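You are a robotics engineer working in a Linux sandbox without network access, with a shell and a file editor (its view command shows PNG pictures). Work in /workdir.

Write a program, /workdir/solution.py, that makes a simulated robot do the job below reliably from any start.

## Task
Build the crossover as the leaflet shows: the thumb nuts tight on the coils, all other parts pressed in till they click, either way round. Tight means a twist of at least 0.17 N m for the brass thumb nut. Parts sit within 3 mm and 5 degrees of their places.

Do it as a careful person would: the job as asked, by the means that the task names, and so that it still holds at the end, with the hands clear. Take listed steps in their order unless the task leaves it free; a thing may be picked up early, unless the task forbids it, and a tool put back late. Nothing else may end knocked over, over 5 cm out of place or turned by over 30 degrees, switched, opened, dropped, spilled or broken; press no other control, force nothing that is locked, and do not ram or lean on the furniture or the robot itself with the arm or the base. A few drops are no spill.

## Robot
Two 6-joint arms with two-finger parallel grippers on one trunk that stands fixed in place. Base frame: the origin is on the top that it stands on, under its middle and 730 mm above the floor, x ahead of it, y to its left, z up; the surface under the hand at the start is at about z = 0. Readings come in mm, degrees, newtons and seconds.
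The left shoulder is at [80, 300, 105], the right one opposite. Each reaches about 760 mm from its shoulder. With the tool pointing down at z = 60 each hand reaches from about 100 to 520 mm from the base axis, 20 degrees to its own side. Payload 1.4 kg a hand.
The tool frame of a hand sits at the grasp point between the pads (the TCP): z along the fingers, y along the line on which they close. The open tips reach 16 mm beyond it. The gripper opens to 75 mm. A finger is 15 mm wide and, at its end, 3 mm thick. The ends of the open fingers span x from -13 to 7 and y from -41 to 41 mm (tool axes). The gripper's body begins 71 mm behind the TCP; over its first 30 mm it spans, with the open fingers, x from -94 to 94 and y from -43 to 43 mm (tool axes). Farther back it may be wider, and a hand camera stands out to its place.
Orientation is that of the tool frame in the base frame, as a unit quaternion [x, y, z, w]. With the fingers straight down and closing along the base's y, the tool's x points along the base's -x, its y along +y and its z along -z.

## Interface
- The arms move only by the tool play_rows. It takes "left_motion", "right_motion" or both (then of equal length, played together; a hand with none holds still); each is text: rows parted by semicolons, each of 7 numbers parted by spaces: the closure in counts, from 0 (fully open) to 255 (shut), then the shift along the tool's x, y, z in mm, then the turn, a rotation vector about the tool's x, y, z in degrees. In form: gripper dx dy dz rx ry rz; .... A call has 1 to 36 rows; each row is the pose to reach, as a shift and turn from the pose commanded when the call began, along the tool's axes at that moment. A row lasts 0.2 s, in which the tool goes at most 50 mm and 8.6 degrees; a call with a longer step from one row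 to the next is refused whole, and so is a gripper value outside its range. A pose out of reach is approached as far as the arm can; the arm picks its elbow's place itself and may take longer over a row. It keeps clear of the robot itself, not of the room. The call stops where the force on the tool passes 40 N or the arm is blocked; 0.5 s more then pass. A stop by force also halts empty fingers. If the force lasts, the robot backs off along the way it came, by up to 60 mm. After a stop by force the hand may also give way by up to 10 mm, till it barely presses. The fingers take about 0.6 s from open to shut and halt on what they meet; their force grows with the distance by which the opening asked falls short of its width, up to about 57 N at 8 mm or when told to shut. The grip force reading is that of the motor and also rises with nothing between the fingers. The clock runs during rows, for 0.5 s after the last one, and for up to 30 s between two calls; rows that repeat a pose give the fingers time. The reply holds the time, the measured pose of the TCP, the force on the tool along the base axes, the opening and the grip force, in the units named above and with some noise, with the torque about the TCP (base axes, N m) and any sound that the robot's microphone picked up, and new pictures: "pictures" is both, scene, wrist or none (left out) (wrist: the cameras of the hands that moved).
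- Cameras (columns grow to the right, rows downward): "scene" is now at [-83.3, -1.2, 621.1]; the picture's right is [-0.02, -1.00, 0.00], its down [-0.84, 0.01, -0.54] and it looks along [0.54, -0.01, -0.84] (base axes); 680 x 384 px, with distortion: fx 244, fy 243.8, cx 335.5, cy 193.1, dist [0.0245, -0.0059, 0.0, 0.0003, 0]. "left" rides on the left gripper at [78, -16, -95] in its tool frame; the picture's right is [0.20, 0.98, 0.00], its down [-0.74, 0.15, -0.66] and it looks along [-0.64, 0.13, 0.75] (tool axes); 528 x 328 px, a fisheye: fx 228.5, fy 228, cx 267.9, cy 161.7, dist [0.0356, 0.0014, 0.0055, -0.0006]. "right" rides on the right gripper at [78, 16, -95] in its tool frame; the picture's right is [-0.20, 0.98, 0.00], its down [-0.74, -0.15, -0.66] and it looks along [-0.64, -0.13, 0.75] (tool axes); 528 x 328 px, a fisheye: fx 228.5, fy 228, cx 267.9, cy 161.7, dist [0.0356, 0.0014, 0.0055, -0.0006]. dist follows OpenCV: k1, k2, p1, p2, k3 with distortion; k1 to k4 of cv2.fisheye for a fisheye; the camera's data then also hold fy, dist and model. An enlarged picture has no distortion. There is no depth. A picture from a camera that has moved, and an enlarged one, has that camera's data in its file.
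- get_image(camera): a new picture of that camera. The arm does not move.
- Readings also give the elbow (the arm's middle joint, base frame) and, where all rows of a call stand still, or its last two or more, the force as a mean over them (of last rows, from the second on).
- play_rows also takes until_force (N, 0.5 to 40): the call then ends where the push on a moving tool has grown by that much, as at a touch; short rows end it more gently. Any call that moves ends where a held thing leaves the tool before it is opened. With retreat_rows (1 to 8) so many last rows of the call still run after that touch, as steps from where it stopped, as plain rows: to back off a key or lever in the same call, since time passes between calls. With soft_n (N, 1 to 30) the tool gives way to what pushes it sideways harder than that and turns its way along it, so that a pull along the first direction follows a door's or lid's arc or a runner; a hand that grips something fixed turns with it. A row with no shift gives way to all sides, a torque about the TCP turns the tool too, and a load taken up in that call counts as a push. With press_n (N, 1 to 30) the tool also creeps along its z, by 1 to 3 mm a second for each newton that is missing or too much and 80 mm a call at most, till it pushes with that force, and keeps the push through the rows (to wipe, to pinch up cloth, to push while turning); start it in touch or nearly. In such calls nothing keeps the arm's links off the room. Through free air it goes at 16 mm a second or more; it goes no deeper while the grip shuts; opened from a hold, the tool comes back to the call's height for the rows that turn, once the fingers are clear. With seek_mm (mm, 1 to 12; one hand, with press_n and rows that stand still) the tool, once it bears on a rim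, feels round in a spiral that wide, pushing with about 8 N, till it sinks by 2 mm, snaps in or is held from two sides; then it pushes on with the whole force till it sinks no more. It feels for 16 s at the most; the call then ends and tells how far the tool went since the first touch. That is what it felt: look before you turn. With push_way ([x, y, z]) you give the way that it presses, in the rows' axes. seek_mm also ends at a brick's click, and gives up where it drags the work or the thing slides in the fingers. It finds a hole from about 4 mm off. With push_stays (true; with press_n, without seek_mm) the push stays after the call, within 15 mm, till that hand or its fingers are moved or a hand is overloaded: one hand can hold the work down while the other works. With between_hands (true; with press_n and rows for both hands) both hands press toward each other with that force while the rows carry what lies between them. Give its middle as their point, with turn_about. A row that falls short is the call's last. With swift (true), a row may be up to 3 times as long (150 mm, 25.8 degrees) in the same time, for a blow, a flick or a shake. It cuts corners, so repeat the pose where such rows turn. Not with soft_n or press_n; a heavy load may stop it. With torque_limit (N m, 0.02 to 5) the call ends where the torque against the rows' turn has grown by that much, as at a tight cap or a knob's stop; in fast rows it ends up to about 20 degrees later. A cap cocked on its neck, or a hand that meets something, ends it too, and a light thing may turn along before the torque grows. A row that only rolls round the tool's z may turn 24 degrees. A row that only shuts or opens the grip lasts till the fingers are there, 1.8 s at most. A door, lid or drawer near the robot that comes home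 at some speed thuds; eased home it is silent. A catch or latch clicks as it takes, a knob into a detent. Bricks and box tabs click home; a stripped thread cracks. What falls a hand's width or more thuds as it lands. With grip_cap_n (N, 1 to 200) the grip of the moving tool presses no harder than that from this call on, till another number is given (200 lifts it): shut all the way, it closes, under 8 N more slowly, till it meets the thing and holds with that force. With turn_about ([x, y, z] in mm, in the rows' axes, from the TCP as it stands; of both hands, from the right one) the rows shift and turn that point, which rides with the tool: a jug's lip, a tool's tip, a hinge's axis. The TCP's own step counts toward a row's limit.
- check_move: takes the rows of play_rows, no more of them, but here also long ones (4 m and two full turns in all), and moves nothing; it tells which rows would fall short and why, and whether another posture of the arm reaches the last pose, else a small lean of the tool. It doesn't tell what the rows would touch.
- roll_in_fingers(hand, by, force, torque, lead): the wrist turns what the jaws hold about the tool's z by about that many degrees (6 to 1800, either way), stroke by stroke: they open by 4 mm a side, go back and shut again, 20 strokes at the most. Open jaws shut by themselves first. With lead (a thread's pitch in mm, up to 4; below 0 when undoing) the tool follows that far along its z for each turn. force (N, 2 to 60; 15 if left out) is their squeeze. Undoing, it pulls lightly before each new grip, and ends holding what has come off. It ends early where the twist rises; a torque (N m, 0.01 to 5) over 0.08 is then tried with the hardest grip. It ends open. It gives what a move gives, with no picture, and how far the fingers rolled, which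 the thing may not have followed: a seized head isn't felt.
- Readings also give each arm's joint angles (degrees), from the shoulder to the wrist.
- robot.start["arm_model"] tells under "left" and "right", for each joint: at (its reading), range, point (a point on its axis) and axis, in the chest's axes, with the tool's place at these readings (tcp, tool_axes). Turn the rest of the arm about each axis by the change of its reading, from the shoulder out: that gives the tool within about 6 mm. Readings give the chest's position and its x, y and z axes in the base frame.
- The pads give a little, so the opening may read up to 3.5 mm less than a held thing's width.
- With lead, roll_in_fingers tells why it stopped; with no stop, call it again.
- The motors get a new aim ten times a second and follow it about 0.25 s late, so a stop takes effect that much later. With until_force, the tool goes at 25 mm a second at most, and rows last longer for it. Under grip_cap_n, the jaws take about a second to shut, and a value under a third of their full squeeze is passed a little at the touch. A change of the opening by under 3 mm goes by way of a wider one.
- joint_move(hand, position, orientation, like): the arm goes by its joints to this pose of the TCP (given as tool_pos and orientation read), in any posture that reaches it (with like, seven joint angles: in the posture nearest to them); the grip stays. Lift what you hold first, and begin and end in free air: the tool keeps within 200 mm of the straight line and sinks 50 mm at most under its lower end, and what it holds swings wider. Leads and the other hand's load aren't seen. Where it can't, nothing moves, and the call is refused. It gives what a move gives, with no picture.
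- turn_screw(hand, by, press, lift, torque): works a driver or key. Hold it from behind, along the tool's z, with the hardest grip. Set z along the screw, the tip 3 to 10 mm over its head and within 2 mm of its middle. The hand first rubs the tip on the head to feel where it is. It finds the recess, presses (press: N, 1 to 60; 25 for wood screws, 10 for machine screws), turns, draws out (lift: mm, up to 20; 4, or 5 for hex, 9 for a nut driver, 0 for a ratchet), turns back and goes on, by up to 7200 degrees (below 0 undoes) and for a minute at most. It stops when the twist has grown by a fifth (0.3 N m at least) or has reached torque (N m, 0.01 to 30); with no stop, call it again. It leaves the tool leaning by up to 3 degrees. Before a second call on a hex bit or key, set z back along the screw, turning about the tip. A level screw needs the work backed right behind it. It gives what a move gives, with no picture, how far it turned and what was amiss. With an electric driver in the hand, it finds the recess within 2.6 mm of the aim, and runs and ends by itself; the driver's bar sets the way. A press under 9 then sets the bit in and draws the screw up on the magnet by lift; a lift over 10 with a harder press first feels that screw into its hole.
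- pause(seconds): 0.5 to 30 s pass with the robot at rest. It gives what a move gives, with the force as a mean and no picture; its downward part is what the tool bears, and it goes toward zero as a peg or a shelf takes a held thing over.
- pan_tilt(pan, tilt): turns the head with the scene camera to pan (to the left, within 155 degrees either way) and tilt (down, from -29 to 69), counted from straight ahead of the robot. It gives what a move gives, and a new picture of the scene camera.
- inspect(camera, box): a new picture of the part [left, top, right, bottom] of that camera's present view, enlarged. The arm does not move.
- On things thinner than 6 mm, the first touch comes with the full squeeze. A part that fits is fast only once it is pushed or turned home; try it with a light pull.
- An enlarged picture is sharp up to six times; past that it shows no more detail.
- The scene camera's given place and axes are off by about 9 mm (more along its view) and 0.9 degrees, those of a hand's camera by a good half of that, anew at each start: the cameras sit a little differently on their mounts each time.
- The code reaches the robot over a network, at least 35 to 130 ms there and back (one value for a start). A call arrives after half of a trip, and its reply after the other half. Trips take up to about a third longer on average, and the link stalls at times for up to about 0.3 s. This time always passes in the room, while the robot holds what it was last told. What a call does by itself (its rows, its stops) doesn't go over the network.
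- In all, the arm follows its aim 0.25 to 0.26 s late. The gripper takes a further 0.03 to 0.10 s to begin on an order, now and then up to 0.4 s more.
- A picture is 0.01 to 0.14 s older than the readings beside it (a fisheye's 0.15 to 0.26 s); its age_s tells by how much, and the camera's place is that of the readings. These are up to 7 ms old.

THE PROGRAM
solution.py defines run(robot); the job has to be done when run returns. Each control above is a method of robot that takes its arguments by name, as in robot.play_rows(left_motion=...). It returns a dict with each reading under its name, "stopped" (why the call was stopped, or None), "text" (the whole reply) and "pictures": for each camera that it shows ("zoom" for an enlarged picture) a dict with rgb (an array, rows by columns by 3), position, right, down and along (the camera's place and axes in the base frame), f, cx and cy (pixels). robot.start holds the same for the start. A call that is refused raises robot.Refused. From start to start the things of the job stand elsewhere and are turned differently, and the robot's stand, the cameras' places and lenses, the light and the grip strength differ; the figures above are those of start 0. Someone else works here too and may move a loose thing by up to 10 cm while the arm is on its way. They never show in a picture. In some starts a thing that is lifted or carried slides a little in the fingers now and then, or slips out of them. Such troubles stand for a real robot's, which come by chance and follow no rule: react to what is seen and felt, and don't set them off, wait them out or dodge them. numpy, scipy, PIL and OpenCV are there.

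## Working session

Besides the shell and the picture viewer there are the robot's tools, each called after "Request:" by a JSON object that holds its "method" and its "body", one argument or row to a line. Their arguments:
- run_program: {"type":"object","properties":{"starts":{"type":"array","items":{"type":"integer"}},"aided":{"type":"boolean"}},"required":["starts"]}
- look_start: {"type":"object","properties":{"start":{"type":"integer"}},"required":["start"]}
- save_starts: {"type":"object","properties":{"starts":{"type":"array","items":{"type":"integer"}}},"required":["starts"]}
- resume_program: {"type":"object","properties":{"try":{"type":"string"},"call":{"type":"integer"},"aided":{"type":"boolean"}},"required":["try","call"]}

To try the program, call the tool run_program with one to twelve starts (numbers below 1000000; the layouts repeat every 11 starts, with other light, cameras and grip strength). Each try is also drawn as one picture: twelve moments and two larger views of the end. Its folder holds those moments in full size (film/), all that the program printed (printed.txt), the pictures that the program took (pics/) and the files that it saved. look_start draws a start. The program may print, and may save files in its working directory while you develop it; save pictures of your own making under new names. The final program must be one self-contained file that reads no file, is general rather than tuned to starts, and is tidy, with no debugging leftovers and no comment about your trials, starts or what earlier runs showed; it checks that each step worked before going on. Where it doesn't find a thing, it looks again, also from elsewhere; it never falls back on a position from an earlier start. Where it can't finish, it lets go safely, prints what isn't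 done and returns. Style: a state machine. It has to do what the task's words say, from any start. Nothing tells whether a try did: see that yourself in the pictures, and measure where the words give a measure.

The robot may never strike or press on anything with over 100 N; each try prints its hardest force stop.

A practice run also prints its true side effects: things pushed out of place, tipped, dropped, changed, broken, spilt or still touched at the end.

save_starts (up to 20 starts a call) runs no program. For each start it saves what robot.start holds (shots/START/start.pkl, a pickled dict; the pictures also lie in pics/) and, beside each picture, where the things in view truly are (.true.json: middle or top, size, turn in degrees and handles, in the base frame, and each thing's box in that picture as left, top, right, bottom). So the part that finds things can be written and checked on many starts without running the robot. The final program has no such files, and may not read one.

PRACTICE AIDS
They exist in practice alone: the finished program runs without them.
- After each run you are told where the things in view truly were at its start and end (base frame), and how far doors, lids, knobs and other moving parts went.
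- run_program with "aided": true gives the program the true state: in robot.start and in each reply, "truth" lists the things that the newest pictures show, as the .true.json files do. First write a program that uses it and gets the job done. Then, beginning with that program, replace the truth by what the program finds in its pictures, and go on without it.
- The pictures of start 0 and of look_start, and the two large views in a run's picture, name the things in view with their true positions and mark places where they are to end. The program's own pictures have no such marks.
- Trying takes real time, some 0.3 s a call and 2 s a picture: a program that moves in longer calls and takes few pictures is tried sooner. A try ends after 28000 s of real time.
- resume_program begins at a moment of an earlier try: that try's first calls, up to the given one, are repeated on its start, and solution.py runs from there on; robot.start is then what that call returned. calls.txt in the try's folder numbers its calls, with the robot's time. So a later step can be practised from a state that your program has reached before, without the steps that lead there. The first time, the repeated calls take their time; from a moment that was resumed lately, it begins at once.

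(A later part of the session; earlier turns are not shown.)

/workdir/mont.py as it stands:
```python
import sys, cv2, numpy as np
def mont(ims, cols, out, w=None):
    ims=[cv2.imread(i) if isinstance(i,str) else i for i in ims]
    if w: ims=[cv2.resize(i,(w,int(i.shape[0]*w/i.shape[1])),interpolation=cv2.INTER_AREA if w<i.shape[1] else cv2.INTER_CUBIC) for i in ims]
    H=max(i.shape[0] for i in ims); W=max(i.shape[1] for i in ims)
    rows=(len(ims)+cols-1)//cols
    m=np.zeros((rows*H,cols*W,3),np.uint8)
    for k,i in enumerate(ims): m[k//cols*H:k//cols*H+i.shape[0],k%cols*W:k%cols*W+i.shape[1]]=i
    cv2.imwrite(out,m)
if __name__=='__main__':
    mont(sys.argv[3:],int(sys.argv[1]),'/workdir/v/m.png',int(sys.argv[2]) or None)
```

```bash
cd /workdir && cat src/g_arm.py; cat crops.py
```

```text
# ----------------------------------------------------------------------------
# The arms. Their readings are off by degrees, so each is calibrated against the
# board, and from then on is told where to go in the board's frame.
# ----------------------------------------------------------------------------

class Trouble(Exception):
    """A step did not work."""


class Calibration:
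    """Where the tool truly is for given joint readings.

    The rows of its values are the joints' offsets, their flex under gravity,
    their play under gravity and under friction, and errors of the base and the tool.
    """

    USUAL = np.array([[0] * 6, [0, 0.6, 0.2, 0.4, 0.3, 0], [0, 0, 0, 0.1, 0.2, 0], [0] * 6,
                      [0, 0, 0, 0, -0.5, 0], [-0.85, 0, 0.2, 0, -1.15, 0]])
    SPREADS = np.array([[2.5] * 6, [1.5] * 6, [0.3] * 6, [0.15] * 6,
                        [15, 15, 8, 0.3, 0.3, 1.5], [1, 1, 1, 0.4, 0.4, 0.4]])
    MASS_CENTRE = (-30, 0, -90)

    def __init__(self, kinematics, mount):
        self.kinematics, self.mount = kinematics, mount
        self.base, self.residual = np.eye(4), np.eye(4)
        self.values, self.usual_bend = self.USUAL, np.zeros(6)
        self.samples = []

    def _bend(self, joints, play, values):
        load = -self.kinematics.levers(joints, self.MASS_CENTRE)[..., 2] / 300
        return values[0] + values[1] * load + values[2] * np.tanh(30 * load) + values[3] * play

    def _model(self, joints, play, values):
        bent = self.kinematics.tool(joints + self._bend(joints, play, values))
        return self.base @ motion(values[4]) @ bent @ motion(values[5])

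    def tool(self, joints, play=0.0):
        return self.residual @ self._model(joints, play, self.values)

    def joints(self, tools, play=0.0, rounds=3):
        """The readings at which the tool truly has these poses."""
        base = self.residual @ self.base @ motion(self.values[4])
        bent = self.kinematics.solve(inverse(base) @ tools @ inverse(motion(self.values[5])))
        joints = bent - self.usual_bend
        for _ in range(rounds):
            joints = bent - self._bend(joints, play, self.values)
        return joints

    def add(self, joints, play, camera):
        """Fit the values anew with one more pose of the camera."""
        self.samples.append((joints, play, camera))
        joints, play, cameras = (np.array(column) for column in zip(*self.samples))
        seen = self.mount @ inverse(cameras)

        def misfit(flat):
            values = flat.reshape(6, 6)
            errors = step_of(seen @ self._model(joints, play, values)) / np.repeat((0.6, 0.2), 3)
            return np.r_[errors.ravel(), ((values - self.USUAL) / self.SPREADS).ravel()]

        fit = least_squares(misfit, self.values.ravel(), x_scale=self.SPREADS.ravel(), loss="soft_l1",
                            f_scale=2.5, max_nfev=10)
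        self.values = fit.x.reshape(6, 6)
        self.usual_bend = self._bend(joints, play, self.values).mean(0)
        log('  calib', np.abs(fit.fun[:-36].reshape(-1, 6)).max(0) * np.repeat((0.6, 0.2), 3))  #DEV


class Arm:
    """One arm with its gripper and its camera."""

    PARK = np.array([0, -50, 110, 50, 90, 0.0])
    STIFFNESS = np.array([80, 80, 80, 9, 10, 8.0])  # N m to the radian
    FRICTION = np.array([0.15, 0.15, 0.28, 0.23, 0.15, 0.15])  # degrees by which a joint trails its command
    PLAY = 0.13

    def __init__(self, robot, hand):
        start = robot.start
        self.robot, self.hand = robot, hand
        self.kinematics = Kinematics(start["arm_model"][hand],
                                     pose(np.array(start["chest axes"]).T, start["chest position"]))
        self.lens, self.light = start["pictures"][hand], 0.0
        self.command = self._measured(start)
        self.drawn_mount = inverse(self.command) @ camera_pose(self.lens)
        self.calibration = Calibration(self.kinematics, self.drawn_mount)
        self.joints = self.aim = self.kinematics.solve(self.command)
        self.play, self.sag = np.zeros((2, 6))
        self.closure, self.parked, self.clicked = 0.0, False, False
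        self._note(start)

    def _measured(self, reply):
        return pose(Rotation.from_quat(reply[f"{self.hand}_orientation"]).as_matrix(), reply[f"{self.hand}_tool_pos"])

    def _play_at(self, joints):
        return np.clip(self.play + (joints - self.joints) / self.PLAY, -1, 1)

    def _note(self, reply):
        joints = self.kinematics.solve(self._measured(reply))
        self.play, self.joints = self._play_at(joints), joints
        self.opening = reply[f"{self.hand}_gripper_width"]
        self.moment = np.array(reply[f"{self.hand}_moment"])
        self.stopped = reply.get("stopped")
        self.clicked |= "snap" in str(reply.get("heard"))

    @property
    def tool(self):
        return self.calibration.tool(self.joints, self.play)

    @property
    def goal(self):
        """The pose that it was last sent to."""
        return self.calibration.tool(self.aim, self.play)

    @property
    def camera(self):
        return self.tool @ self.calibration.mount

    @property
    def pedestal(self):
        calibration = self.calibration
        return Body(PEDESTAL, calibration.base @ motion(calibration.values[4]) @ shift(*self.kinematics.base[:2]))

    def find_mount(self, views):
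        """Place the camera on the hand by the fingers, which alone stay sharp in the mean of its pictures."""
        views = [view for view in views if view.f == views[0].f and (view.middle == views[0].middle).all()]
        grey = np.mean([view.rgb for view in views], axis=0).max(-1)
        tool = pose(DOWN, (0, 0, 100))
        view = View(dict(rgb=np.dstack([grey] * 3), f=views[0].f, cx=views[0].middle[0], cy=views[0].middle[1]),
                    tool @ self.drawn_mount)
        fingers = finger_solids(self.opening)
        others = [Body(PALM, tool), Body([box("mat", (1e4, 1e4), -1, 0)], np.eye(4))]
        guess = search_pose(view, [tool], fingers, others, 36, 2, 5)
        fit = fit_pose(view, Body(fingers, guess), others, information(6, 0.3), (2, 1.3, 0.8), 4, tool)
        log('  fingers', round(fit.support, 2), step_of(inverse(view.pose) @ fit.pose))  #DEV
        if fit.support > 0.6:
            self.calibration.mount = inverse(fit.pose) @ view.pose
        return fit.support > 0.6

    def points(self, opening):
        return hand_points(round(min(opening, FULL_OPENING)), tuple(self.calibration.mount[:3, 3].round()))

    def margin(self, tools):
        return self.kinematics.margin(self.calibration.joints(tools, rounds=0))

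    def gap(self, tools, opening):
        """How far the hand stays from its own arm at these poses."""
        balls = [(0, side * (opening / 2 + 12), z, 0) for side in (-1, 1) for z in (-14, 14)]
        balls += [(x, y, -61, 17) for x in (-61, -9) for y in (-43, 43)] + [(81, self.drawn_mount[1, 3], -117, 11)]
        return self.kinematics.gap(self.calibration.joints(tools, rounds=1), np.array(balls))

    def rows(self, path, reach=40.0, swing=8.0):
        """Joint angles along a path, so spaced that no row goes or turns too far."""
        rows = []
        for start, end in zip(path, path[1:]):
            shares = np.linspace(0, 1, 17)
            tools = self.kinematics.tool(start + shares[:, None] * (end - start))
            steps = step_of(inverse(tools[:-1]) @ tools[1:])
            length = np.r_[0, np.cumsum(np.maximum(norm(steps[:, :3]) / reach, norm(steps[:, 3:]) / swing))]
            marks = np.linspace(0, length[-1], max(1, int(np.ceil(length[-1]))) + 1)[1:]
            rows += [start + share * (end - start) for share in np.interp(marks, length, shares)]
        return rows

    def send(self, rows, closures=None, **options):
        """Play rows of commanded joint angles."""
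        tools = self.kinematics.tool(np.clip(rows, self.kinematics.low + 0.2, self.kinematics.high - 0.2))
        closures = np.broadcast_to(self.closure if closures is None else closures, len(rows))
        self.parked = False
        for batch in np.array_split(np.arange(len(rows)), -(-len(rows) // 36)):
            table = np.c_[closures[batch], step_of(inverse(self.command) @ tools[batch])]
            text = ";".join(" ".join(f"{number:.3f}" for number in row) for row in table)
            reply = self.robot.play_rows(**{f"{self.hand}_motion": text}, **options)
            self._note(reply)
            self.closure, self.command = closures[batch[-1]], tools[batch[-1]]
            track(self, reply)  #DEV
            if self.stopped or any("out of reach" in key for key in reply):
                self.command, self.aim = self._measured(reply), self.joints
                self.stopped = self.stopped or "out of reach"
                return

    def follow(self, path, push=0.0, free=True):
        """Go through these joint readings, then push down with so many newtons.

        In free air, a share of what is left of the way is taken as sag and made up for from then on.
        """
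        path = np.array(path)
        if np.isnan(path).any():
            raise Trouble("a pose is out of reach")
        path = np.clip(path, self.kinematics.low + 1, self.kinematics.high - 1)
        way = path[-1] - self.joints
        lead = self.sag + np.clip(0.8 * way, -self.FRICTION, self.FRICTION)
        load = np.degrees(-self.kinematics.levers(path[-1], (0, 0, TIP))[:, 2] / 1000 / self.STIFFNESS)
        forces = np.linspace(0, push, int(np.ceil(push / 3)) + 1)[1:, None]
        rows = self.rows([self.kinematics.solve(self.command), *(path + lead), *(path[-1] + lead + forces * load)])
        self.aim = path[-1]
        self.send(rows + rows[-1:])
        if self.stopped:
            raise Trouble(f"the {self.hand} arm was stopped: {self.stopped}")
        if free and not push:
            gain = np.interp(np.abs(way).max(), (3, 15), (0.4, 0.7))
            self.sag = np.clip(self.sag + gain * np.clip(self.aim - self.joints, -2, 2), -3, 3)

    def glide(self, tool, speed=100.0, **options):
        """Go straight to a pose, at so many mm a second."""
        start = self.goal
        count = int(norm(tool[:3, 3] - start[:3, 3]) / (0.2 * speed)) + 1
        tools = np.array([blend(start, tool, (step + 1) / count) for step in range(count)])
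        play = self._play_at(self.calibration.joints(tool, self.play))
        self.follow(self.calibration.joints(tools, play), **options)

    def settle(self, tool, within, speed=100.0):
        """Go to a pose in free air and correct till the readings agree, unless something is in the way."""
        for corrections in range(5):
            self.glide(tool, speed)
            gap = norm((self.tool - tool)[:3, 3])
            if gap < within or (corrections and gap > 8):
                break

    def twist(self, path, limit=None):
        """Turn along a path of joint readings: swiftly, or slowly till the twist reaches a limit."""
        rows = path + self.sag
        if limit:
            self.send([*rows, rows[-1]], torque_limit=limit)
        else:
            self.send([*rows[1:-1:2], rows[-1], rows[-1]], swift=True)
        if not self.stopped:
            self.aim = path[-1]

    def unwind(self):
        """Take the command back to where the hand is, so that it does not spring when it lets go."""
        self.follow([self.joints], free=False)

    def travel(self, joints, room, points):
        """Go by the joints, drawing the arm up and in as far as it takes to stay clear."""
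        best = None
        for share in (0, 0.08, 0.16, 0.3, 0.5):
            ends = np.array([self.joints, joints])
            drawn = ends + share * (self.PARK - ends) * (0, 1, 1, 0, 0, 0)
            path = np.array([ends[0], *drawn, ends[1]] if share else ends)
            room_left = room.clearance(self.calibration.tool(np.array([ends[0], *self.rows(path, 10, 4)])), points)[1]
            spare = room_left.min() - min(20, room_left[0] - 2, room_left[-1] - 2)
            if best is None or spare > best[0] + 2:
                best = spare, path
            if spare >= 0:
                break
        log('  travel', self.hand, 'share', share, 'spare', round(best[0], 1))  #DEV
        self.follow(best[1][1:])

    def park(self, room=None):
        """Rest high up, out of the way of the other arm and of the scene camera."""
        if self.parked:
            return
        self.calibration.residual = np.eye(4)
        if room:
            self.travel(self.PARK, room, self.points(self.opening))
        else:
            self.follow([self.PARK])
        self.command = self.kinematics.tool(self.PARK + self.sag)
        self._note(self.robot.joint_move(
            hand=self.hand, position=self.command[:3, 3].tolist(),
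            orientation=Rotation.from_matrix(self.command[:3, :3]).as_quat().tolist()))
        self.parked = True

    @staticmethod
    def closure_for(opening):
        return float(np.clip(255 * (1 - opening / FULL_OPENING), 0, 255))

    def grip(self, opening):
        """Open or shut the fingers where they are."""
        self.send([self.kinematics.solve(self.command)], self.closure_for(opening))

    def look(self, point, radius):
        """An enlarged picture of what lies within a radius of a point."""
        local = apply(inverse(self.camera), point)
        centre = np.array([self.lens["cx"], self.lens["cy"]])
        middle = centre + self.lens["f"] * np.radians(angle_between(local, Z)) * unit(local[:2])
        size = np.array(self.lens["rgb"].shape[1::-1])
        half = np.clip(self.lens["f"] * np.arctan(radius / norm(local)), 44, size.min() / 2)
        middle = np.clip(middle, half, size - half)
        reply = self.robot.inspect(camera=self.hand, box=[int(edge) for edge in (*(middle - half), *(middle + half))])
        return View(reply["pictures"]["zoom"], self.camera, self.light)
from kidx import *
def crop(run,n,size=380,r=None,raw=True):
    d=load_k(run,n); k=KN[d['kind']]; b=d['B'].pose if d['B'] else None; v=d['view']
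    if b is None: im=cv2.resize(np.ascontiguousarray(v.rgb[:,:,::-1]),(size,size))
    else:
        r=r or k.bound+4; z=size/(2*r*v.scale(b[:3,3])); im=cv2.resize(overlay(run,n,z,r,raw),(size,size))
    cv2.putText(im,run[-8:],(3,size-6),0,.5,(255,255,255),1); return im
if __name__=='__main__':
    cols=int(sys.argv[1]); size=int(sys.argv[2]); ims=[]
    for a in sys.argv[3:]:
        if 'start' in a: run=a
        else: ims.append(crop(run,int(a.rstrip('o')),size,raw=not a.endswith('o')))
    mont(ims,cols,'/workdir/v/m.png')
```

```bash
cd /workdir && export OMP_NUM_THREADS=1 && cat > tpics.py <<'EOF'
import sys,cv2,numpy as np
from mont import mont
run=sys.argv[1]; cols=int(sys.argv[2]); size=int(sys.argv[3]); ims=[]
for n in sys.argv[4:]:
    im=cv2.imread(f'/workdir/runs/{run}/pics/{int(n):03d}_zoom.png'); im=cv2.resize(im,(size,size*im.shape[0]//im.shape[1])); cv2.putText(im,n,(3,16),0,.5,(0,255,255),1); ims.append(im)
mont(ims,cols,'/workdir/v/m.png')
EOF
python tpics.py 039_start226 5 300 488 493 496 509 514 517 523 528 531 534 536 540 544 560 565 568 574 581 584 586; sed -n 470,560p runs/039_start226/calls.txt | awk '{printf "%s:%s:%s ", $1,$2,substr($4,1,4)}'
```

```text
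470:930.7:play 471:932.1:play 472:937.8:play 473:937.9:insp 474:940.6:play 475:942.1:play 476:943.3:play 477:943.5:insp 478:945.5:play 479:949.2:play 480:949.4:insp 481:951.4:play 482:952.5:play 483:952.7:insp 484:955.7:play 485:955.8:insp 486:957.9:play 487:959.1:play 488:961.2:play 489:961.3:insp 490:963.5:play 491:964.5:play 492:966.7:play 493:966.8:insp 494:968.9:play 495:969.9:play 496:972.0:play 497:973.3:play 498:974.3:play 499:975.6:play 500:976.7:play 501:977.8:play 502:978.8:play 503:980.9:play 504:982.4:play 505:997.0:play 506:997.9:join 507:1001.8:play 508:1001.9:insp 509:1010.8:play 510:1012.1:play 511:1013.6:play 512:1014.6:play 513:1014.8:insp 514:1016.7:play 515:1019.5:play 516:1019.7:insp 517:1021.5:play 518:1022.8:play 519:1023.8:play 520:1025.3:play 521:1032.8:play 522:1032.9:insp 523:1036.3:play 524:1037.4:play 525:1038.5:play 526:1040.0:play 527:1041.0:play 528:1042.1:play 529:1042.2:insp 530:1044.3:play 531:1046.4:play 532:1046.6:insp 533:1048.4:play 534:1048.6:insp 535:1051.4:play 536:1052.7:play 537:1054.1:play 538:1055.3:play 539:1056.6:play 540:1057.7:play 541:1058.8:play 542:1059.8:play 543:1060.9:play 544:1063.0:play 545:1064.4:play 546:1072.0:play 547:1072.2:insp 548:1080.5:play 549:1081.6:play 550:1083.1:play 551:1084.6:play 552:1084.8:insp 553:1086.7:play 554:1093.0:play 555:1093.2:insp 556:1094.9:play 557:1096.2:play 558:1097.3:play 559:1098.7:play 560:1109.8:play 
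```

View /workdir/v/m.png

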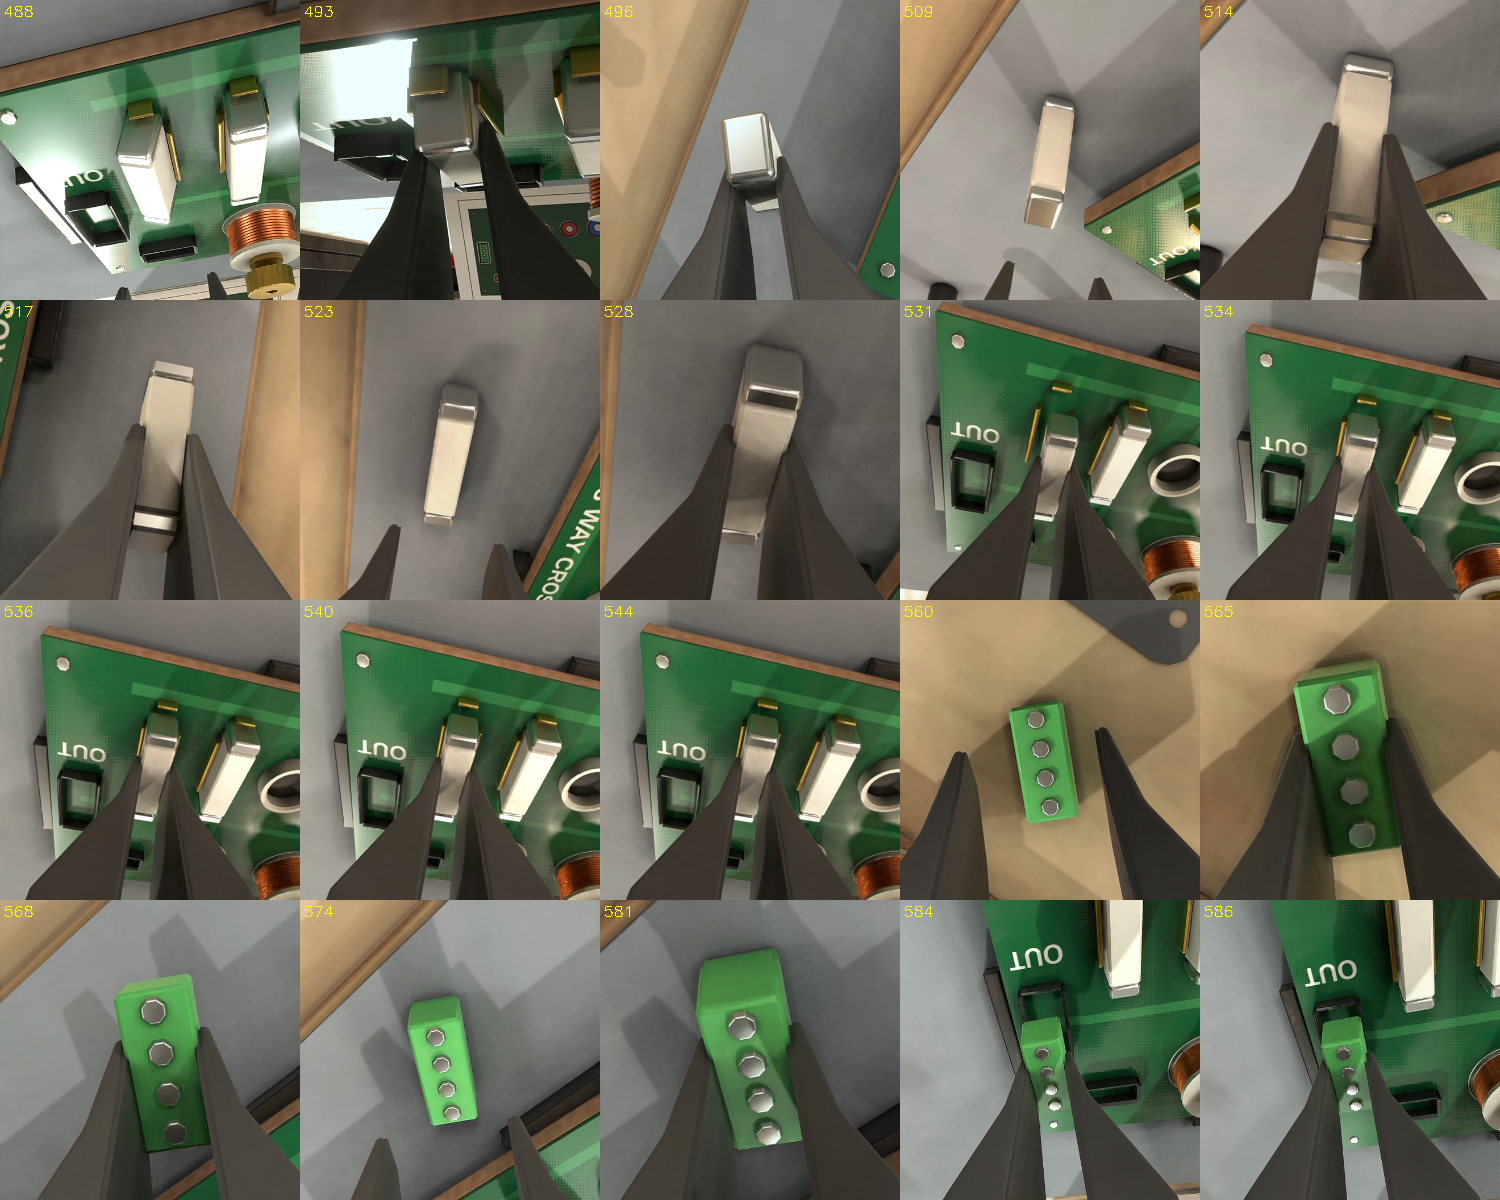

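```bash
cd /workdir && grep -l "upside down" runs/*/printed.txt | tr '\n' ' '; echo; for f in $(grep -l "upside down" runs/*/printed.txt); do d=$(dirname $f); echo $d $(grep -c "upside down" $f) $(grep overview $d/log.txt 2>/dev/null | awk '{printf "%s ", $2}'); done; cat src/h_planner.py
```

```text
runs/032_start28/printed.txt runs/033_start39/printed.txt runs/036_start204/printed.txt runs/037_start215/printed.txt runs/039_start226/printed.txt 
runs/032_start28 3 0.85 0.8 0.76 0.76 0.77 0.75 0.76 0.77 0.74 0.76 0.76 0.75 0.76 0.77 0.75 0.77
runs/033_start39 2 0.85 0.75 0.74 0.76 0.74 0.73 0.75 0.74 0.74 0.74 0.69 0.69
runs/036_start204 1 0.87 0.73 0.69
runs/037_start215 1 0.88 0.66
runs/039_start226 1


# ----------------------------------------------------------------------------
# Planning grasps. A part that no single grasp takes from where it lies to its
# place is put down on the mat on the way, turned as needed, for a new grasp.
# ----------------------------------------------------------------------------

@dataclass
class Move:
    """One carry: who grasps the part how, and the pose that it is taken to."""
    arm: Arm
    tool: np.ndarray
    width: float
    opening: float
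    target: np.ndarray
    final: bool
    cost: float


class Planner:
    PITCH_STEP = 7.5
    PITCHES = np.arange(-180, 180, PITCH_STEP)
    DEPTHS = np.array([4.5, 3, 1.5, 0, -2])  # of the fingertips beyond the part's middle
    DEPTH_COSTS = np.array([0, 0.1, 0.25, 0.5, 1.5])
    TIPPING_COSTS = {0: 0.0, 1: 0.8, -1: 0.8, 2: 2.5, -2: 2.5}  # for letting go so many pitch steps off level
    REGRASP_COST = 5.0
    WIDE, NARROW = 15.0, 6.0  # what the fingers open beyond a part's width to take it and to leave it
    SQUEEZES = [(WIDE, 2.0, 0.0), (9.0, 1.0, 3.0), (6.0, -1.5, 12.0)]  # spare opening, least clearance, cost
    LIFT = 50.0
    SPOTS = [(x, y) for x, ys in ((-126, (-55, 20, -130, 100, -210)), (-40, (230, -230)), (60, (230, -230)),
                                  (126, (-55, 40, -150)), (-100, (300, -300))) for y in ys]

    def __init__(self, arms, room):
        self.arms, self.room = arms, room

    @classmethod
    @functools.cache
    def grasps(cls, kind):
        """The widths across which a part can be held, and tool poses in its frame by width, pitch and depth."""
        middle = shift(z=kind.handle)
        frames = [(kind.size[1], middle), (kind.size[0], middle @ spin(z=90)), (kind.size[2], spin(x=90))]
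        widths, frames = zip(*frames[::1 + kind.round])
        return widths, np.array([[[frame @ spin(y=180 + pitch) @ shift(z=depth - TIP) for depth in cls.DEPTHS]
                                  for pitch in cls.PITCHES] for frame in frames])

    def rate(self, arm, tools, opening, lift, exact=False, least=2.0, spare=6.0):
        """The cost of having the hand at each of these poses and lifting it from there; infinite where it can't.

        Exact work asks for an upright hand and a view that is neither flat nor plumb. least is the
        clearance that the hand needs, spare the angle that its joints must keep from their limits.
        """
        costs = np.full(tools.shape[:-2], np.inf)
        sight = -tools[..., 2, :3] @ arm.calibration.mount[:3, 2]
        chosen = (tools[..., 2, 2] < -0.6) & (sight > 0.12)
        if exact:
            chosen &= (tools[..., 2, 2] < -0.83) & (sight > 0.42) & (sight < 0.96)
        if not chosen.any():
            return costs
        tools = tools[chosen]
        lifted = shift(z=lift) @ tools
        margin = np.minimum(arm.margin(tools), arm.margin(lifted))
        wrists = (tools @ (-40, 0, -140, 1))[:, :2]
        for other in self.arms:
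            if other is not arm:
                margin[norm(wrists - other.calibration.tool(other.PARK)[:2, 3]) < 205] = -1
        tight, roomy, gap = np.full((3, len(tools)), -np.inf)
        reachable = margin > spare
        tight[reachable], roomy[reachable] = self.room.clearance(tools[reachable], arm.points(opening))
        gap[tight >= least] = 20
        folded = (tight >= least) & (norm((tools - arm.pedestal.pose)[:, :2, 3]) < 260)
        gap[folded] = np.minimum(arm.gap(tools[folded], opening), arm.gap(lifted[folded], opening))
        tilt, slant, lean = np.degrees([np.arccos(np.minimum(-tools[:, 2, 2], 1)),
                                        np.arccos(np.minimum(sight[chosen], 1)),
                                        np.arcsin(np.clip(tools[:, 2, 1], -1, 1))])
        cost = ((tilt / (19 if exact else 32)) ** 2 + (np.maximum(slant - 48, 0) / 16) ** 2 + (lean / 20) ** 2
                + (np.maximum(14 - margin, 0) / 10) ** 2 + (np.maximum(15 - gap, 0) / 5) ** 2
                + np.clip(4 - tight, 0, 2) / 3 + np.clip(3 - roomy, 0, 9) / 6)
        costs[chosen] = np.where(gap > -3, cost, np.inf)
        return costs

    def options(self, kind, matrix, spare, lift, exact=False, least=2.0, stay=0.0):
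        """For a part at a pose, the best tool pose and its cost by arm, closing axis, pitch and depth.

        stay weighs how far the arm would have to go from where it is.
        """
        widths, grasps = self.grasps(kind)
        tools = matrix @ kind.symmetries[:, None, None, None] @ grasps
        costs = np.array([np.stack([self.rate(arm, tools[:, axis], width + spare, lift, exact, least)
                                    for axis, width in enumerate(widths)], 1) for arm in self.arms])
        if stay:
            for arm, cost in zip(self.arms, costs):
                finite = np.isfinite(cost)
                way = np.abs(arm.calibration.joints(tools[finite], rounds=0) - arm.joints).max(-1)
                cost[finite] += stay * np.minimum(np.nan_to_num(way, nan=180) / 30, 1 + 0.5 * arm.parked)
        best = costs.argmin(1)
        return tools[(best, *np.indices(best.shape)[1:])], costs.min(1)

    def spots(self, kind, others):
        """Spots on the mat with room for a part."""
        return [spot for spot in self.SPOTS
                if all(norm(other.position[:2] - spot) > kind.bound + other.kind.bound + 12 for other in others)]

    def plan(self, part, places, others, stay, failures=()):
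        """The next move that takes a part towards one of these places, and that place."""
        kind = part.kind
        tools, takings = map(np.array, zip(*(self.options(kind, part.pose, spare, self.LIFT, least=least, stay=stay)
                                             for spare, least, _ in self.SQUEEZES)))
        takings += np.reshape(self.SQUEEZES, (-1, 1, 1, 1, 1, 3))[..., 2]
        for failed in failures:
            takings += 3 * (np.abs(tools - failed)[..., :3, :3].max((-1, -2)) < 0.3)
        holding = self.DEPTH_COSTS + 1.2 * np.arange(takings.shape[2])[:, None, None]
        taking = takings.min(0) + holding
        goals = np.array([self.options(kind, place.pose, self.NARROW, place.hover, True)[1] for place in places])
        finishing = goals.min(0)
        onward, rests = finishing, []
        if (taking + finishing).min() > self.REGRASP_COST:
            rests = [shift(*spot, MAT_TOP + kind.below(rest)) @ rest
                     for spot in self.spots(kind, others)[:9] for rest in kind.rests(30, kind.reversible)]
            level = np.array([self.options(kind, rest, self.WIDE, self.LIFT)[1] for rest in rests])
            slender = np.reshape([kind.below(rest) > 1.2 * kind.size[1] for rest in rests], (-1, 1, 1, 1, 1))
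            leaving = np.array([np.roll(level, -steps, axis=3) + cost * (1 + 3 * slender)
                                for steps, cost in self.TIPPING_COSTS.items()])
            for _ in range(3):
                ahead = (level + holding + onward).reshape(len(rests), -1).min(1)
                detours = leaving + self.REGRASP_COST + ahead[:, None, None, None, None]
                onward = np.minimum(finishing, detours.min((0, 1)))
        total = taking + onward
        grasp = np.unravel_index(total.argmin(), total.shape)
        if not np.isfinite(total[grasp]):
            return None, None
        arm, axis, pitch, depth = grasp
        place = places[goals[(slice(None), *grasp)].argmin()]
        squeeze, width = takings[(slice(None), *grasp)].argmin(), self.grasps(kind)[0][axis]
        move = Move(self.arms[arm], tools[(squeeze, *grasp)], width, width + self.SQUEEZES[squeeze][0],
                    place.pose, True, total[grasp])
        if onward[grasp] < finishing[grasp]:
            tipping, rest = np.unravel_index(detours[(..., *grasp)].argmin(), detours.shape[:2])
            pitch = (pitch + list(self.TIPPING_COSTS)[tipping]) % len(self.PITCHES)
            tool = self.options(kind, rests[rest], self.WIDE, self.LIFT)[0][arm, axis, pitch, depth]
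            target = tool @ inverse(move.tool) @ part.pose
            move.target, move.final = shift(z=MAT_TOP + kind.below(target) - target[2, 3]) @ target, False
        return move, place

    def stroke(self, place, opening):
        """The arm and the tool poses for the longest clockwise stroke round a nut's axis."""
        turns = np.array([spin(z=-angle) for angle in np.arange(0, 720, self.PITCH_STEP)])
        best, found = -np.inf, (None, None)
        for arm, pitch in itertools.product(self.arms, np.flatnonzero(np.abs(self.PITCHES) < 25)):
            tools = place.pose @ turns @ self.grasps(place.kind)[1][0, pitch, 0]
            costs = self.rate(arm, tools, opening, place.hover, True)
            runs, count = ndimage.label(np.isfinite(costs))
            for run in (np.flatnonzero(runs == number + 1) for number in range(count)):
                merit = len(run) - 3 * costs[run].mean() - 2 * arm.parked
                if 8 < len(run) <= len(turns) / 2 and merit > best:
                    best, found = merit, (arm, tools[run])
        return found
```

```bash
cd /workdir && export OMP_NUM_THREADS=1 && python tpics.py 039_start226 3 480 470 478 488 531 544 584
```

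```text
(no output)
```

View /workdir/v/m.png

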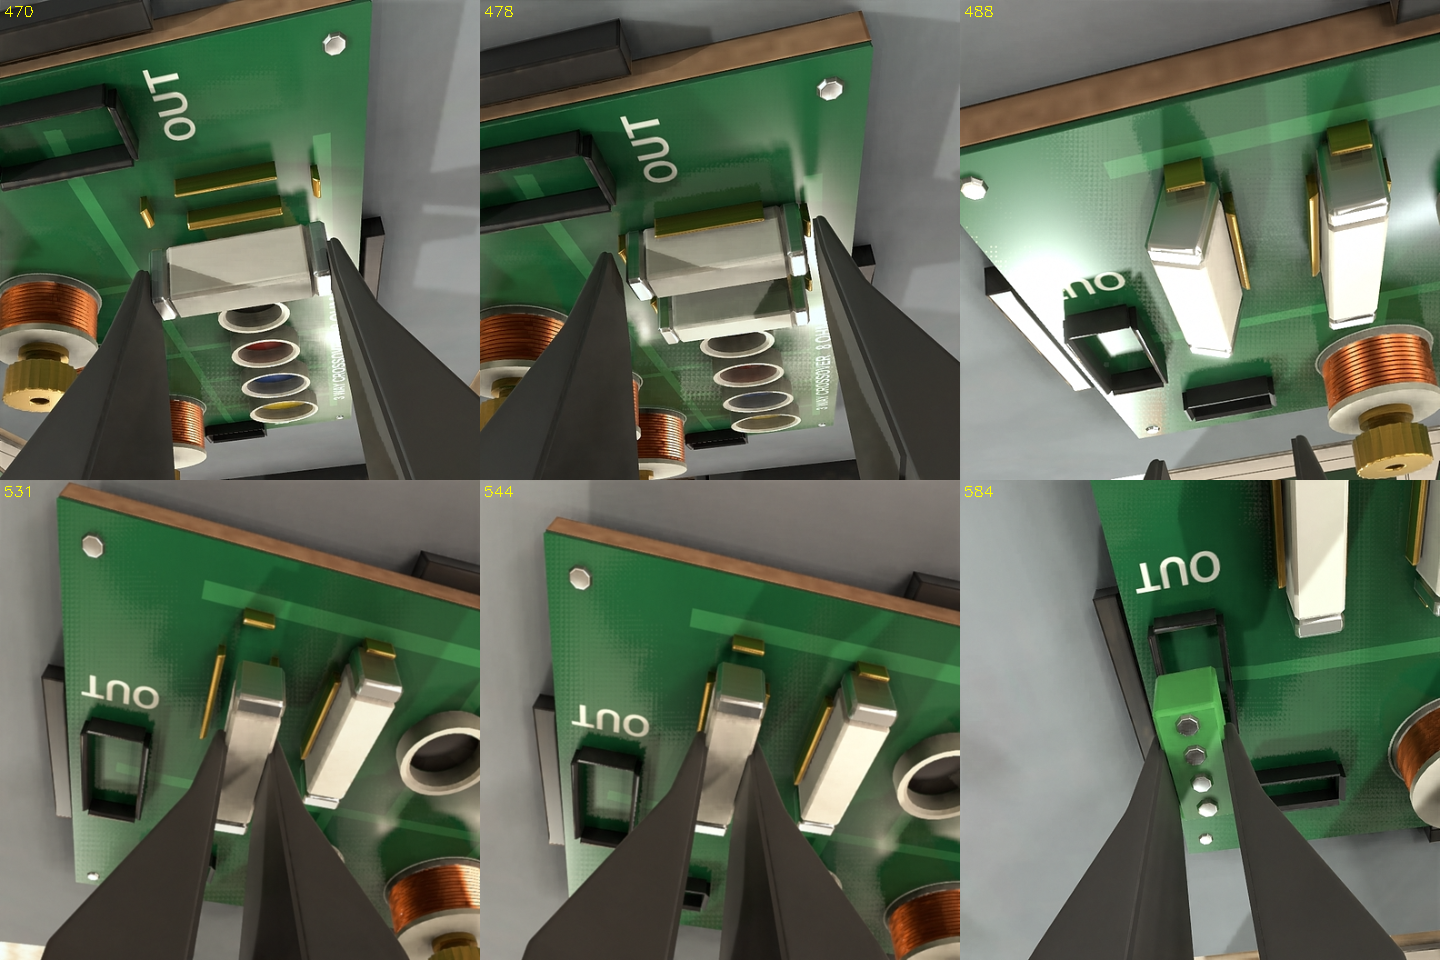

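View /workdir/runs/039_start226/film.png

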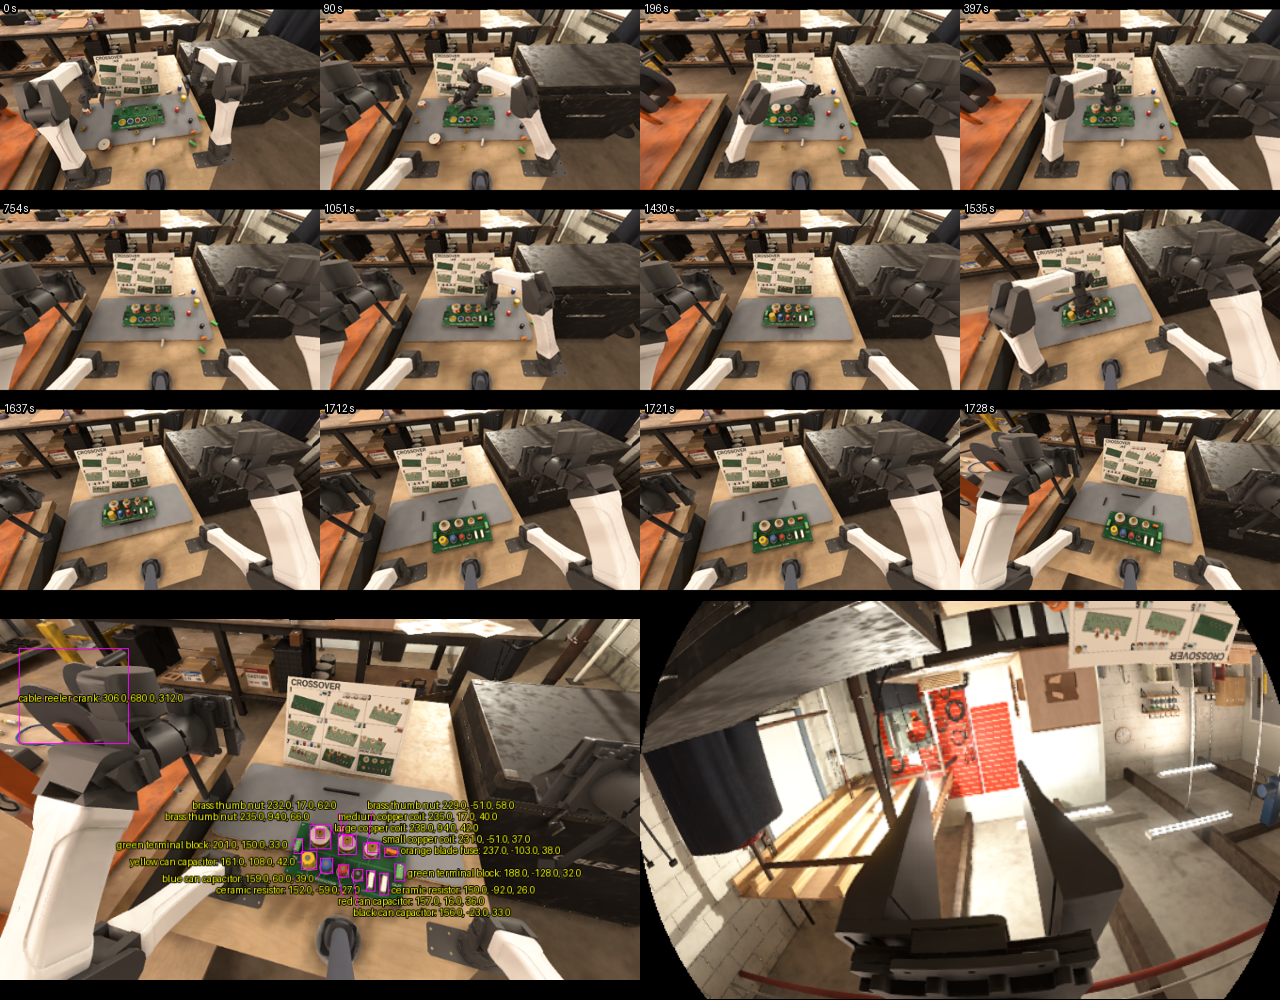

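```bash
cd /workdir && cat src/e_finding.py; cat cfg.py; cat build.py; grep -n "upside\|\[" runs/037_start215/log.txt | grep -n -A12 -B6 "thumb\]" | sed -n 1,5p
```

```text
# ----------------------------------------------------------------------------
# Finding parts: colours tell where to look, outlines what lies there and how.
# ----------------------------------------------------------------------------

class Part(Body):
    """A part at a pose, with measures of how well a picture bears that out."""

    def __init__(self, kind, matrix, score=0.0, support=0.0, colour=0.0):
        super().__init__(kind.solids, matrix)
        self.kind, self.score = kind, score
        self.quality = support + 0.5 * colour if support > 0.3 and colour > 0.1 else 0.0
        self.support, self.colour = support, colour  #DEV

    @property
    def position(self):
        return self.pose[:3, 3]


def likelihoods(colours):
    """How likely each material is to show each of these colours, anywhere between shade and glare."""
    shade, plain, glare = SHADES.swapaxes(0, 1)
    looks = np.concatenate([np.linspace(shade, plain, 5), np.linspace(plain, glare, 5)[1:]])
    total = np.zeros((len(colours), len(MATERIALS)))
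    for look in looks:
        paling = look * (0, 0.14, 0.14)
        spreads = np.c_[np.full(len(look), 0.2), np.where(MIRRORS, 0.24, 0.13), 0.05 + 0.04 * norm(look[:, 1:])]
        spreads = spreads[:, :, None] ** 2 * np.eye(3) + paling[:, :, None] * paling[:, None]
        roots = np.linalg.cholesky(np.linalg.inv(spreads))
        gaps = (colours - look[:, None]) @ roots.astype(np.float32)
        total += np.exp(-0.5 * np.einsum("mni,mni->nm", gaps, gaps)) / np.sqrt(np.linalg.det(2 * np.pi * spreads))
    return total / len(looks)


def backdrop(colours, mask, usual, spread):
    """The colour that prevails among the masked cells round each cell of a picture."""
    weights = mask.astype(np.float32)
    for _ in range(4):
        total = cv2.GaussianBlur(np.dstack([colours * weights[..., None], weights]), (0, 0), spread)
        local = (total[..., :3] + 1e-3 * usual) / (total[..., 3:] + 1e-3)
        weights = mask / (1 + ((colours - local) ** 2).sum(-1) / 0.15 ** 2) ** 2
    return local


def near(view, bodies, point, radius):
    """The bodies, cut down to the solids that can show around a point."""
    way = unit(point - view.eye)
    spread = radius / norm(point - view.eye)
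    chosen = []
    for body in bodies:
        ways = apply(body.pose, [solid.centre for solid in body.solids]) - view.eye
        bounds = np.array([solid.bound for solid in body.solids])
        keep = norm(np.cross(ways, way)) < bounds + spread * (norm(ways) + bounds)
        if keep.any():
            chosen.append(Body(list(itertools.compress(body.solids, keep)), body.pose))
    return chosen


class Finder:
    """Looks for loose parts in one view, given the bodies that are known to be there.

    slack is how far the ground may lie above or below its expected height.
    doubt tells for a part what speaks against it besides the picture.
    """

    def __init__(self, view, known, around, slack, doubt=lambda part: 0.0):
        self.view, self.known, self.slack, self.doubt = view, list(known), slack, doubt
        self.cell = 2.0 * view.scale(around)
        self.grid = pixel_grid((0, 0), view.size, self.cell)
        rays = view.rays(self.grid).reshape(-1, 3)
        expected = cast(self.known, view.eye, rays)[2]
        colours = view.sample(self.grid, 0.3 * self.cell)
        for material in map(MATERIALS.index, ("mat", "wood", "board")):
            mask = (expected == material).reshape(self.grid.shape[:2])
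            view.backdrops[material] = backdrop(colours, mask, COLOURS[material], 11)
        likeness, ground = self.weigh(colours.reshape(-1, 3), self.grid.reshape(-1, 2), expected)
        likeness[:, :MATERIALS.index("brass")] = 0
        likeness /= (likeness.sum(1) + 2 * ground)[:, None]
        likeness[np.arange(len(expected)), expected] = 0
        self.likeness = likeness.reshape(*self.grid.shape[:2], -1).astype(np.float32)

    def weigh(self, colours, pixels, behind):
        """How likely the colours at some pixels are on each material, and on what is known to be there."""
        materials = likelihoods(colours)
        gaps = (colours - self.view.colours_of(behind, pixels)) / (0.11, 0.06, 0.04)
        plain = 150 * np.exp(-0.5 * (gaps ** 2).sum(1)) * np.isin(behind, list(self.view.backdrops))
        return materials, plain + 0.2 * materials[np.arange(len(behind)), behind] + 0.02

    def spots(self, kind):
        """Points on the table at which the kind's colours gather, the strongest first."""
        size = min(kind.size) / 2.0
        likeness = self.likeness[..., kind.colours].sum(-1)
        heap = cv2.GaussianBlur(likeness, (0, 0), 0.4 * size) - cv2.GaussianBlur(likeness, (0, 0), 0.6 * kind.bound)
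        peaks = (heap == ndimage.maximum_filter(heap, int(kind.bound * 0.8) | 1)) & (heap > 0.08)
        rays = self.view.rays(self.grid[peaks][np.argsort(-heap[peaks])])
        rays = rays[rays[:, 2] < -0.15]
        points = self.view.eye + rays * ((MAT_TOP + kind.size[2] / 2 - self.view.eye[2]) / rays[:, 2:])
        return points[((points[:, :2] > WORK_LOW) & (points[:, :2] < WORK_HIGH)).all(1)]

    def find_all(self, kinds, least=0.8):
        """A part for each entry of a list of kinds, as far as they show; the clear cases are settled first."""
        found = []
        for quality, tries in ((1.0, 1), (least, 8)):
            missing = Counter(kinds) - Counter(part.kind for part in found)
            for kind in sorted(missing, key=lambda kind: -np.prod(kind.size)):
                found += self.find(kind, missing[kind], self.spots(kind)[:missing[kind] + tries], quality)
        return found

    def find(self, kind, count, spots, least):
        """Up to so many parts of a kind."""
        found = []
        for spot in spots:
            if sum(part.quality > 1.1 for part in found) >= count:
                break
            if all(norm((spot - part.position)[:2]) > 0.7 * kind.bound for part in found):
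                found += self.best(kind, [spot], least, found)
        found = sorted(found, key=lambda part: -part.quality)[:count]
        for part in found:
            self.claim(part)
        return found

    def best(self, kind, spots, least, taken=()):
        """The best part at any of these spots that is none of the known ones, in a list that may be empty."""
        taken = [*taken, *(body for body in self.known if isinstance(body, Part))]
        parts = [part for part in (self.recognise(kind, spot) for spot in spots)
                 if part and all(other.distance(part.position) > 2 for other in taken)]
        for part in parts:
            part.quality -= self.doubt(part)
        return sorted((part for part in parts if part.quality > least), key=lambda part: part.score)[-1:]

    def claim(self, part):
        """Count the part as known from now on."""
        self.known.append(part)
        rays = self.view.rays(self.grid).reshape(-1, 3)
        covered = (cast([part], self.view.eye, rays)[1] == 0).reshape(self.grid.shape[:2])
        self.likeness[ndimage.binary_dilation(covered)] = 0

    def recognise(self, kind, spot):
        """The pose that best explains the picture around a spot."""
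        view, scale = self.view, self.view.scale(spot)
        others = near(view, self.known, spot, 2 * kind.bound)
        rests = list(kind.rests(20, kind.two_faced))
        rise = uphill(spot, kind.bound + 14)
        if rise.any():
            rests += [spin(*(lean * np.cross(rise, Z))) @ rest
                      for rest in rests if kind.tilt(rest) < 1 for lean in (12, 24)]
        guesses = []
        for rest in rests:
            guess = self.lay(kind, pose(rest[:3, :3], spot), 0)
            edges = visible_edges(view, Body(kind.solids, guess), others, 0.16 * kind.bound * scale)
            if len(edges.points) >= 10:
                pixels, merit = best_shift(view, edges, 0.36 * kind.bound * scale, 0.07 * kind.bound * scale)
                guesses.append((merit, self.lay(kind, guess, pixels)))
        tried = []
        for _, guess in sorted(guesses, key=lambda guess: -guess[0]):
            ups = [kind.twin(other, guess)[:3, 2] for other in tried]
            if len(tried) < 5 and all(angle_between(up, guess[:3, 2]) > (8 if abs(up[2]) > 0.5 else 50) for up in ups):
                tried.append(guess)
        parts = [part for guess in tried for part in self.refine(kind, guess, others)]
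        return max(parts, key=lambda part: part.score * (1.05 if kind.tilt(part.pose) < 30 else 1.0), default=None)

    def lay(self, kind, matrix, pixels):
        """The pose moved by so many pixels and put down on the ground there."""
        for level in LEVELS:
            laid = self.view.slide(matrix, pixels, level + kind.below(matrix))
            lowest = apply(laid, kind.points[(kind.points @ laid[2, :3]).argmin()])
            if ground_level(lowest if kind.leans(matrix) else laid[:3, 3]) >= level:
                break
        return laid

    def settle(self, kind, matrix, others):
        """The pose moved along the line of sight to the nearest touch with the ground."""
        ray = unit(matrix[:3, 3] - self.view.eye)
        moves = np.arange(-20, 20.1, 0.25)
        points = apply(matrix, kind.points) + moves[:, None, None] * ray
        gaps = np.min([body.distance(points).min(1) for body in others], axis=0)
        touches = moves[:-1][(gaps[:-1] > 0) & (gaps[1:] <= 0)]
        return shift(*(ray * min(touches, key=abs, default=0))) @ matrix

    def refine(self, kind, guess, others):
        """Fits of a part as it would lie flat on each level of the ground or, where that is uneven, lean."""
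        view, scale = self.view, self.view.scale(guess[:3, 3])
        steps, spacing = np.maximum(scale * np.array([0.9, 0.55, 0.3]), 0.8), 0.08 * kind.bound * scale

        def fit(start, sway, steps):
            prior = information((8, 8, self.slack), (sway, sway, 20))
            return fit_part(view, kind, start, others, prior, steps, spacing)

        parts = []
        for level in () if kind.leans(guess) else LEVELS:
            laid = view.slide(guess, 0, level + kind.below(guess))
            if level in (ground_level(laid[:3, 3] + 3 * way) for way in (X, -X, Y, -Y)):
                part = self.judge(kind, fit(laid, 0.1, steps), others)
                outline = apply(part.pose, kind.points) * (1, 1, 0) + (level + 5) * Z
                part.score *= 1.06 if min(body.distance(outline).min() for body in others) > -3 else 0.95
                parts.append(part)
        if not parts or uphill(guess[:3, 3], kind.bound + 3).any() or ground_level(guess[:3, 3]) == BOARD_TOP:
            leaning = self.settle(kind, fit(guess, 8, steps[:2]).pose, others)
            leaning = self.judge(kind, fit(leaning, 8, steps[1:]), others)
            parts += [leaning] if self.propped(leaning) else []
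        return parts

    def propped(self, part):
        """Whether there is anything under a part on which it could lean."""
        points = apply(part.pose, 1.1 * part.kind.points)
        levels = {ground_level(point) for point in points}
        return (len(levels) > 1 or (np.abs(points[:, :2]) < np.array(BOARD_SIZE) / 2 + 8).all(1).any()
                or any(other.distance(points).min() < 3 for other in self.known if isinstance(other, Part)))

    def judge(self, kind, fit, others):
        """Weigh the colours that a fitted part covers and the edges that it meets."""
        view = self.view
        scale = view.scale(along_ray(fit.pose, view.eye, fit.pose[:3, 3] - view.eye, BOARD_TOP)[:3, 3])
        corners = view.project(apply(fit.pose, kind.points))
        step = 0.06 * kind.bound * scale
        grid = pixel_grid(corners.min(0), corners.max(0), step).reshape(-1, 2)
        grid = grid[view.inside(grid)]
        rays = view.rays(grid)
        depth, _, material, _ = cast([Body(kind.solids, fit.pose)], view.eye, rays)
        behind, _, ground, _ = cast(others, view.eye, rays)
        seen = (depth < behind + 3) & (material >= 0)
        if np.isin(material[seen], kind.colours).sum() < 20:
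            return Part(kind, fit.pose)
        own, other = self.weigh(view.sample(grid[seen][None], 0.3 * step)[0], grid[seen], ground[seen])
        agreement = np.clip(np.log(own[np.arange(len(own)), material[seen]] / other + 1e-9) / 2.5, -1, 1)
        agreement = np.where(view.overexposed(grid[seen]), np.maximum(agreement, 0.2), agreement)
        score = agreement.sum() * (step / scale) ** 2 + 6 * fit.evidence / scale
        return Part(kind, fit.pose, score, fit.support, agreement[np.isin(material[seen], kind.colours)].mean())
VERBOSE=False; SEATED=False
import glob, sys, re
s=''.join(open(f).read() for f in sorted(glob.glob('/workdir/src/*.py')))
if len(sys.argv)>1 and sys.argv[1]=='final':
    s=''.join(l for l in s.splitlines(True) if not l.rstrip().endswith('#DEV'))
else:
    s+=open('/workdir/devtail.py').read()+(open(sys.argv[1]).read() if len(sys.argv)>1 else '')
compile(s,'solution.py','exec'); open('/workdir/solution.py','w').write(s); print(len(s.splitlines()),'lines')
355-438:  held [ 0.01  0.04 -0.04] [ 0.06 -0.02 -0.01]
356-439:  offset [-0.75  0.06] height 11.5
357-440:[insert] t=757 real=1381 call=392
358-442:  entered -5.1 aim [0. 0.] offset [-1.86 -0.15] True
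359-443:[press] t=760 real=1385 call=393
```

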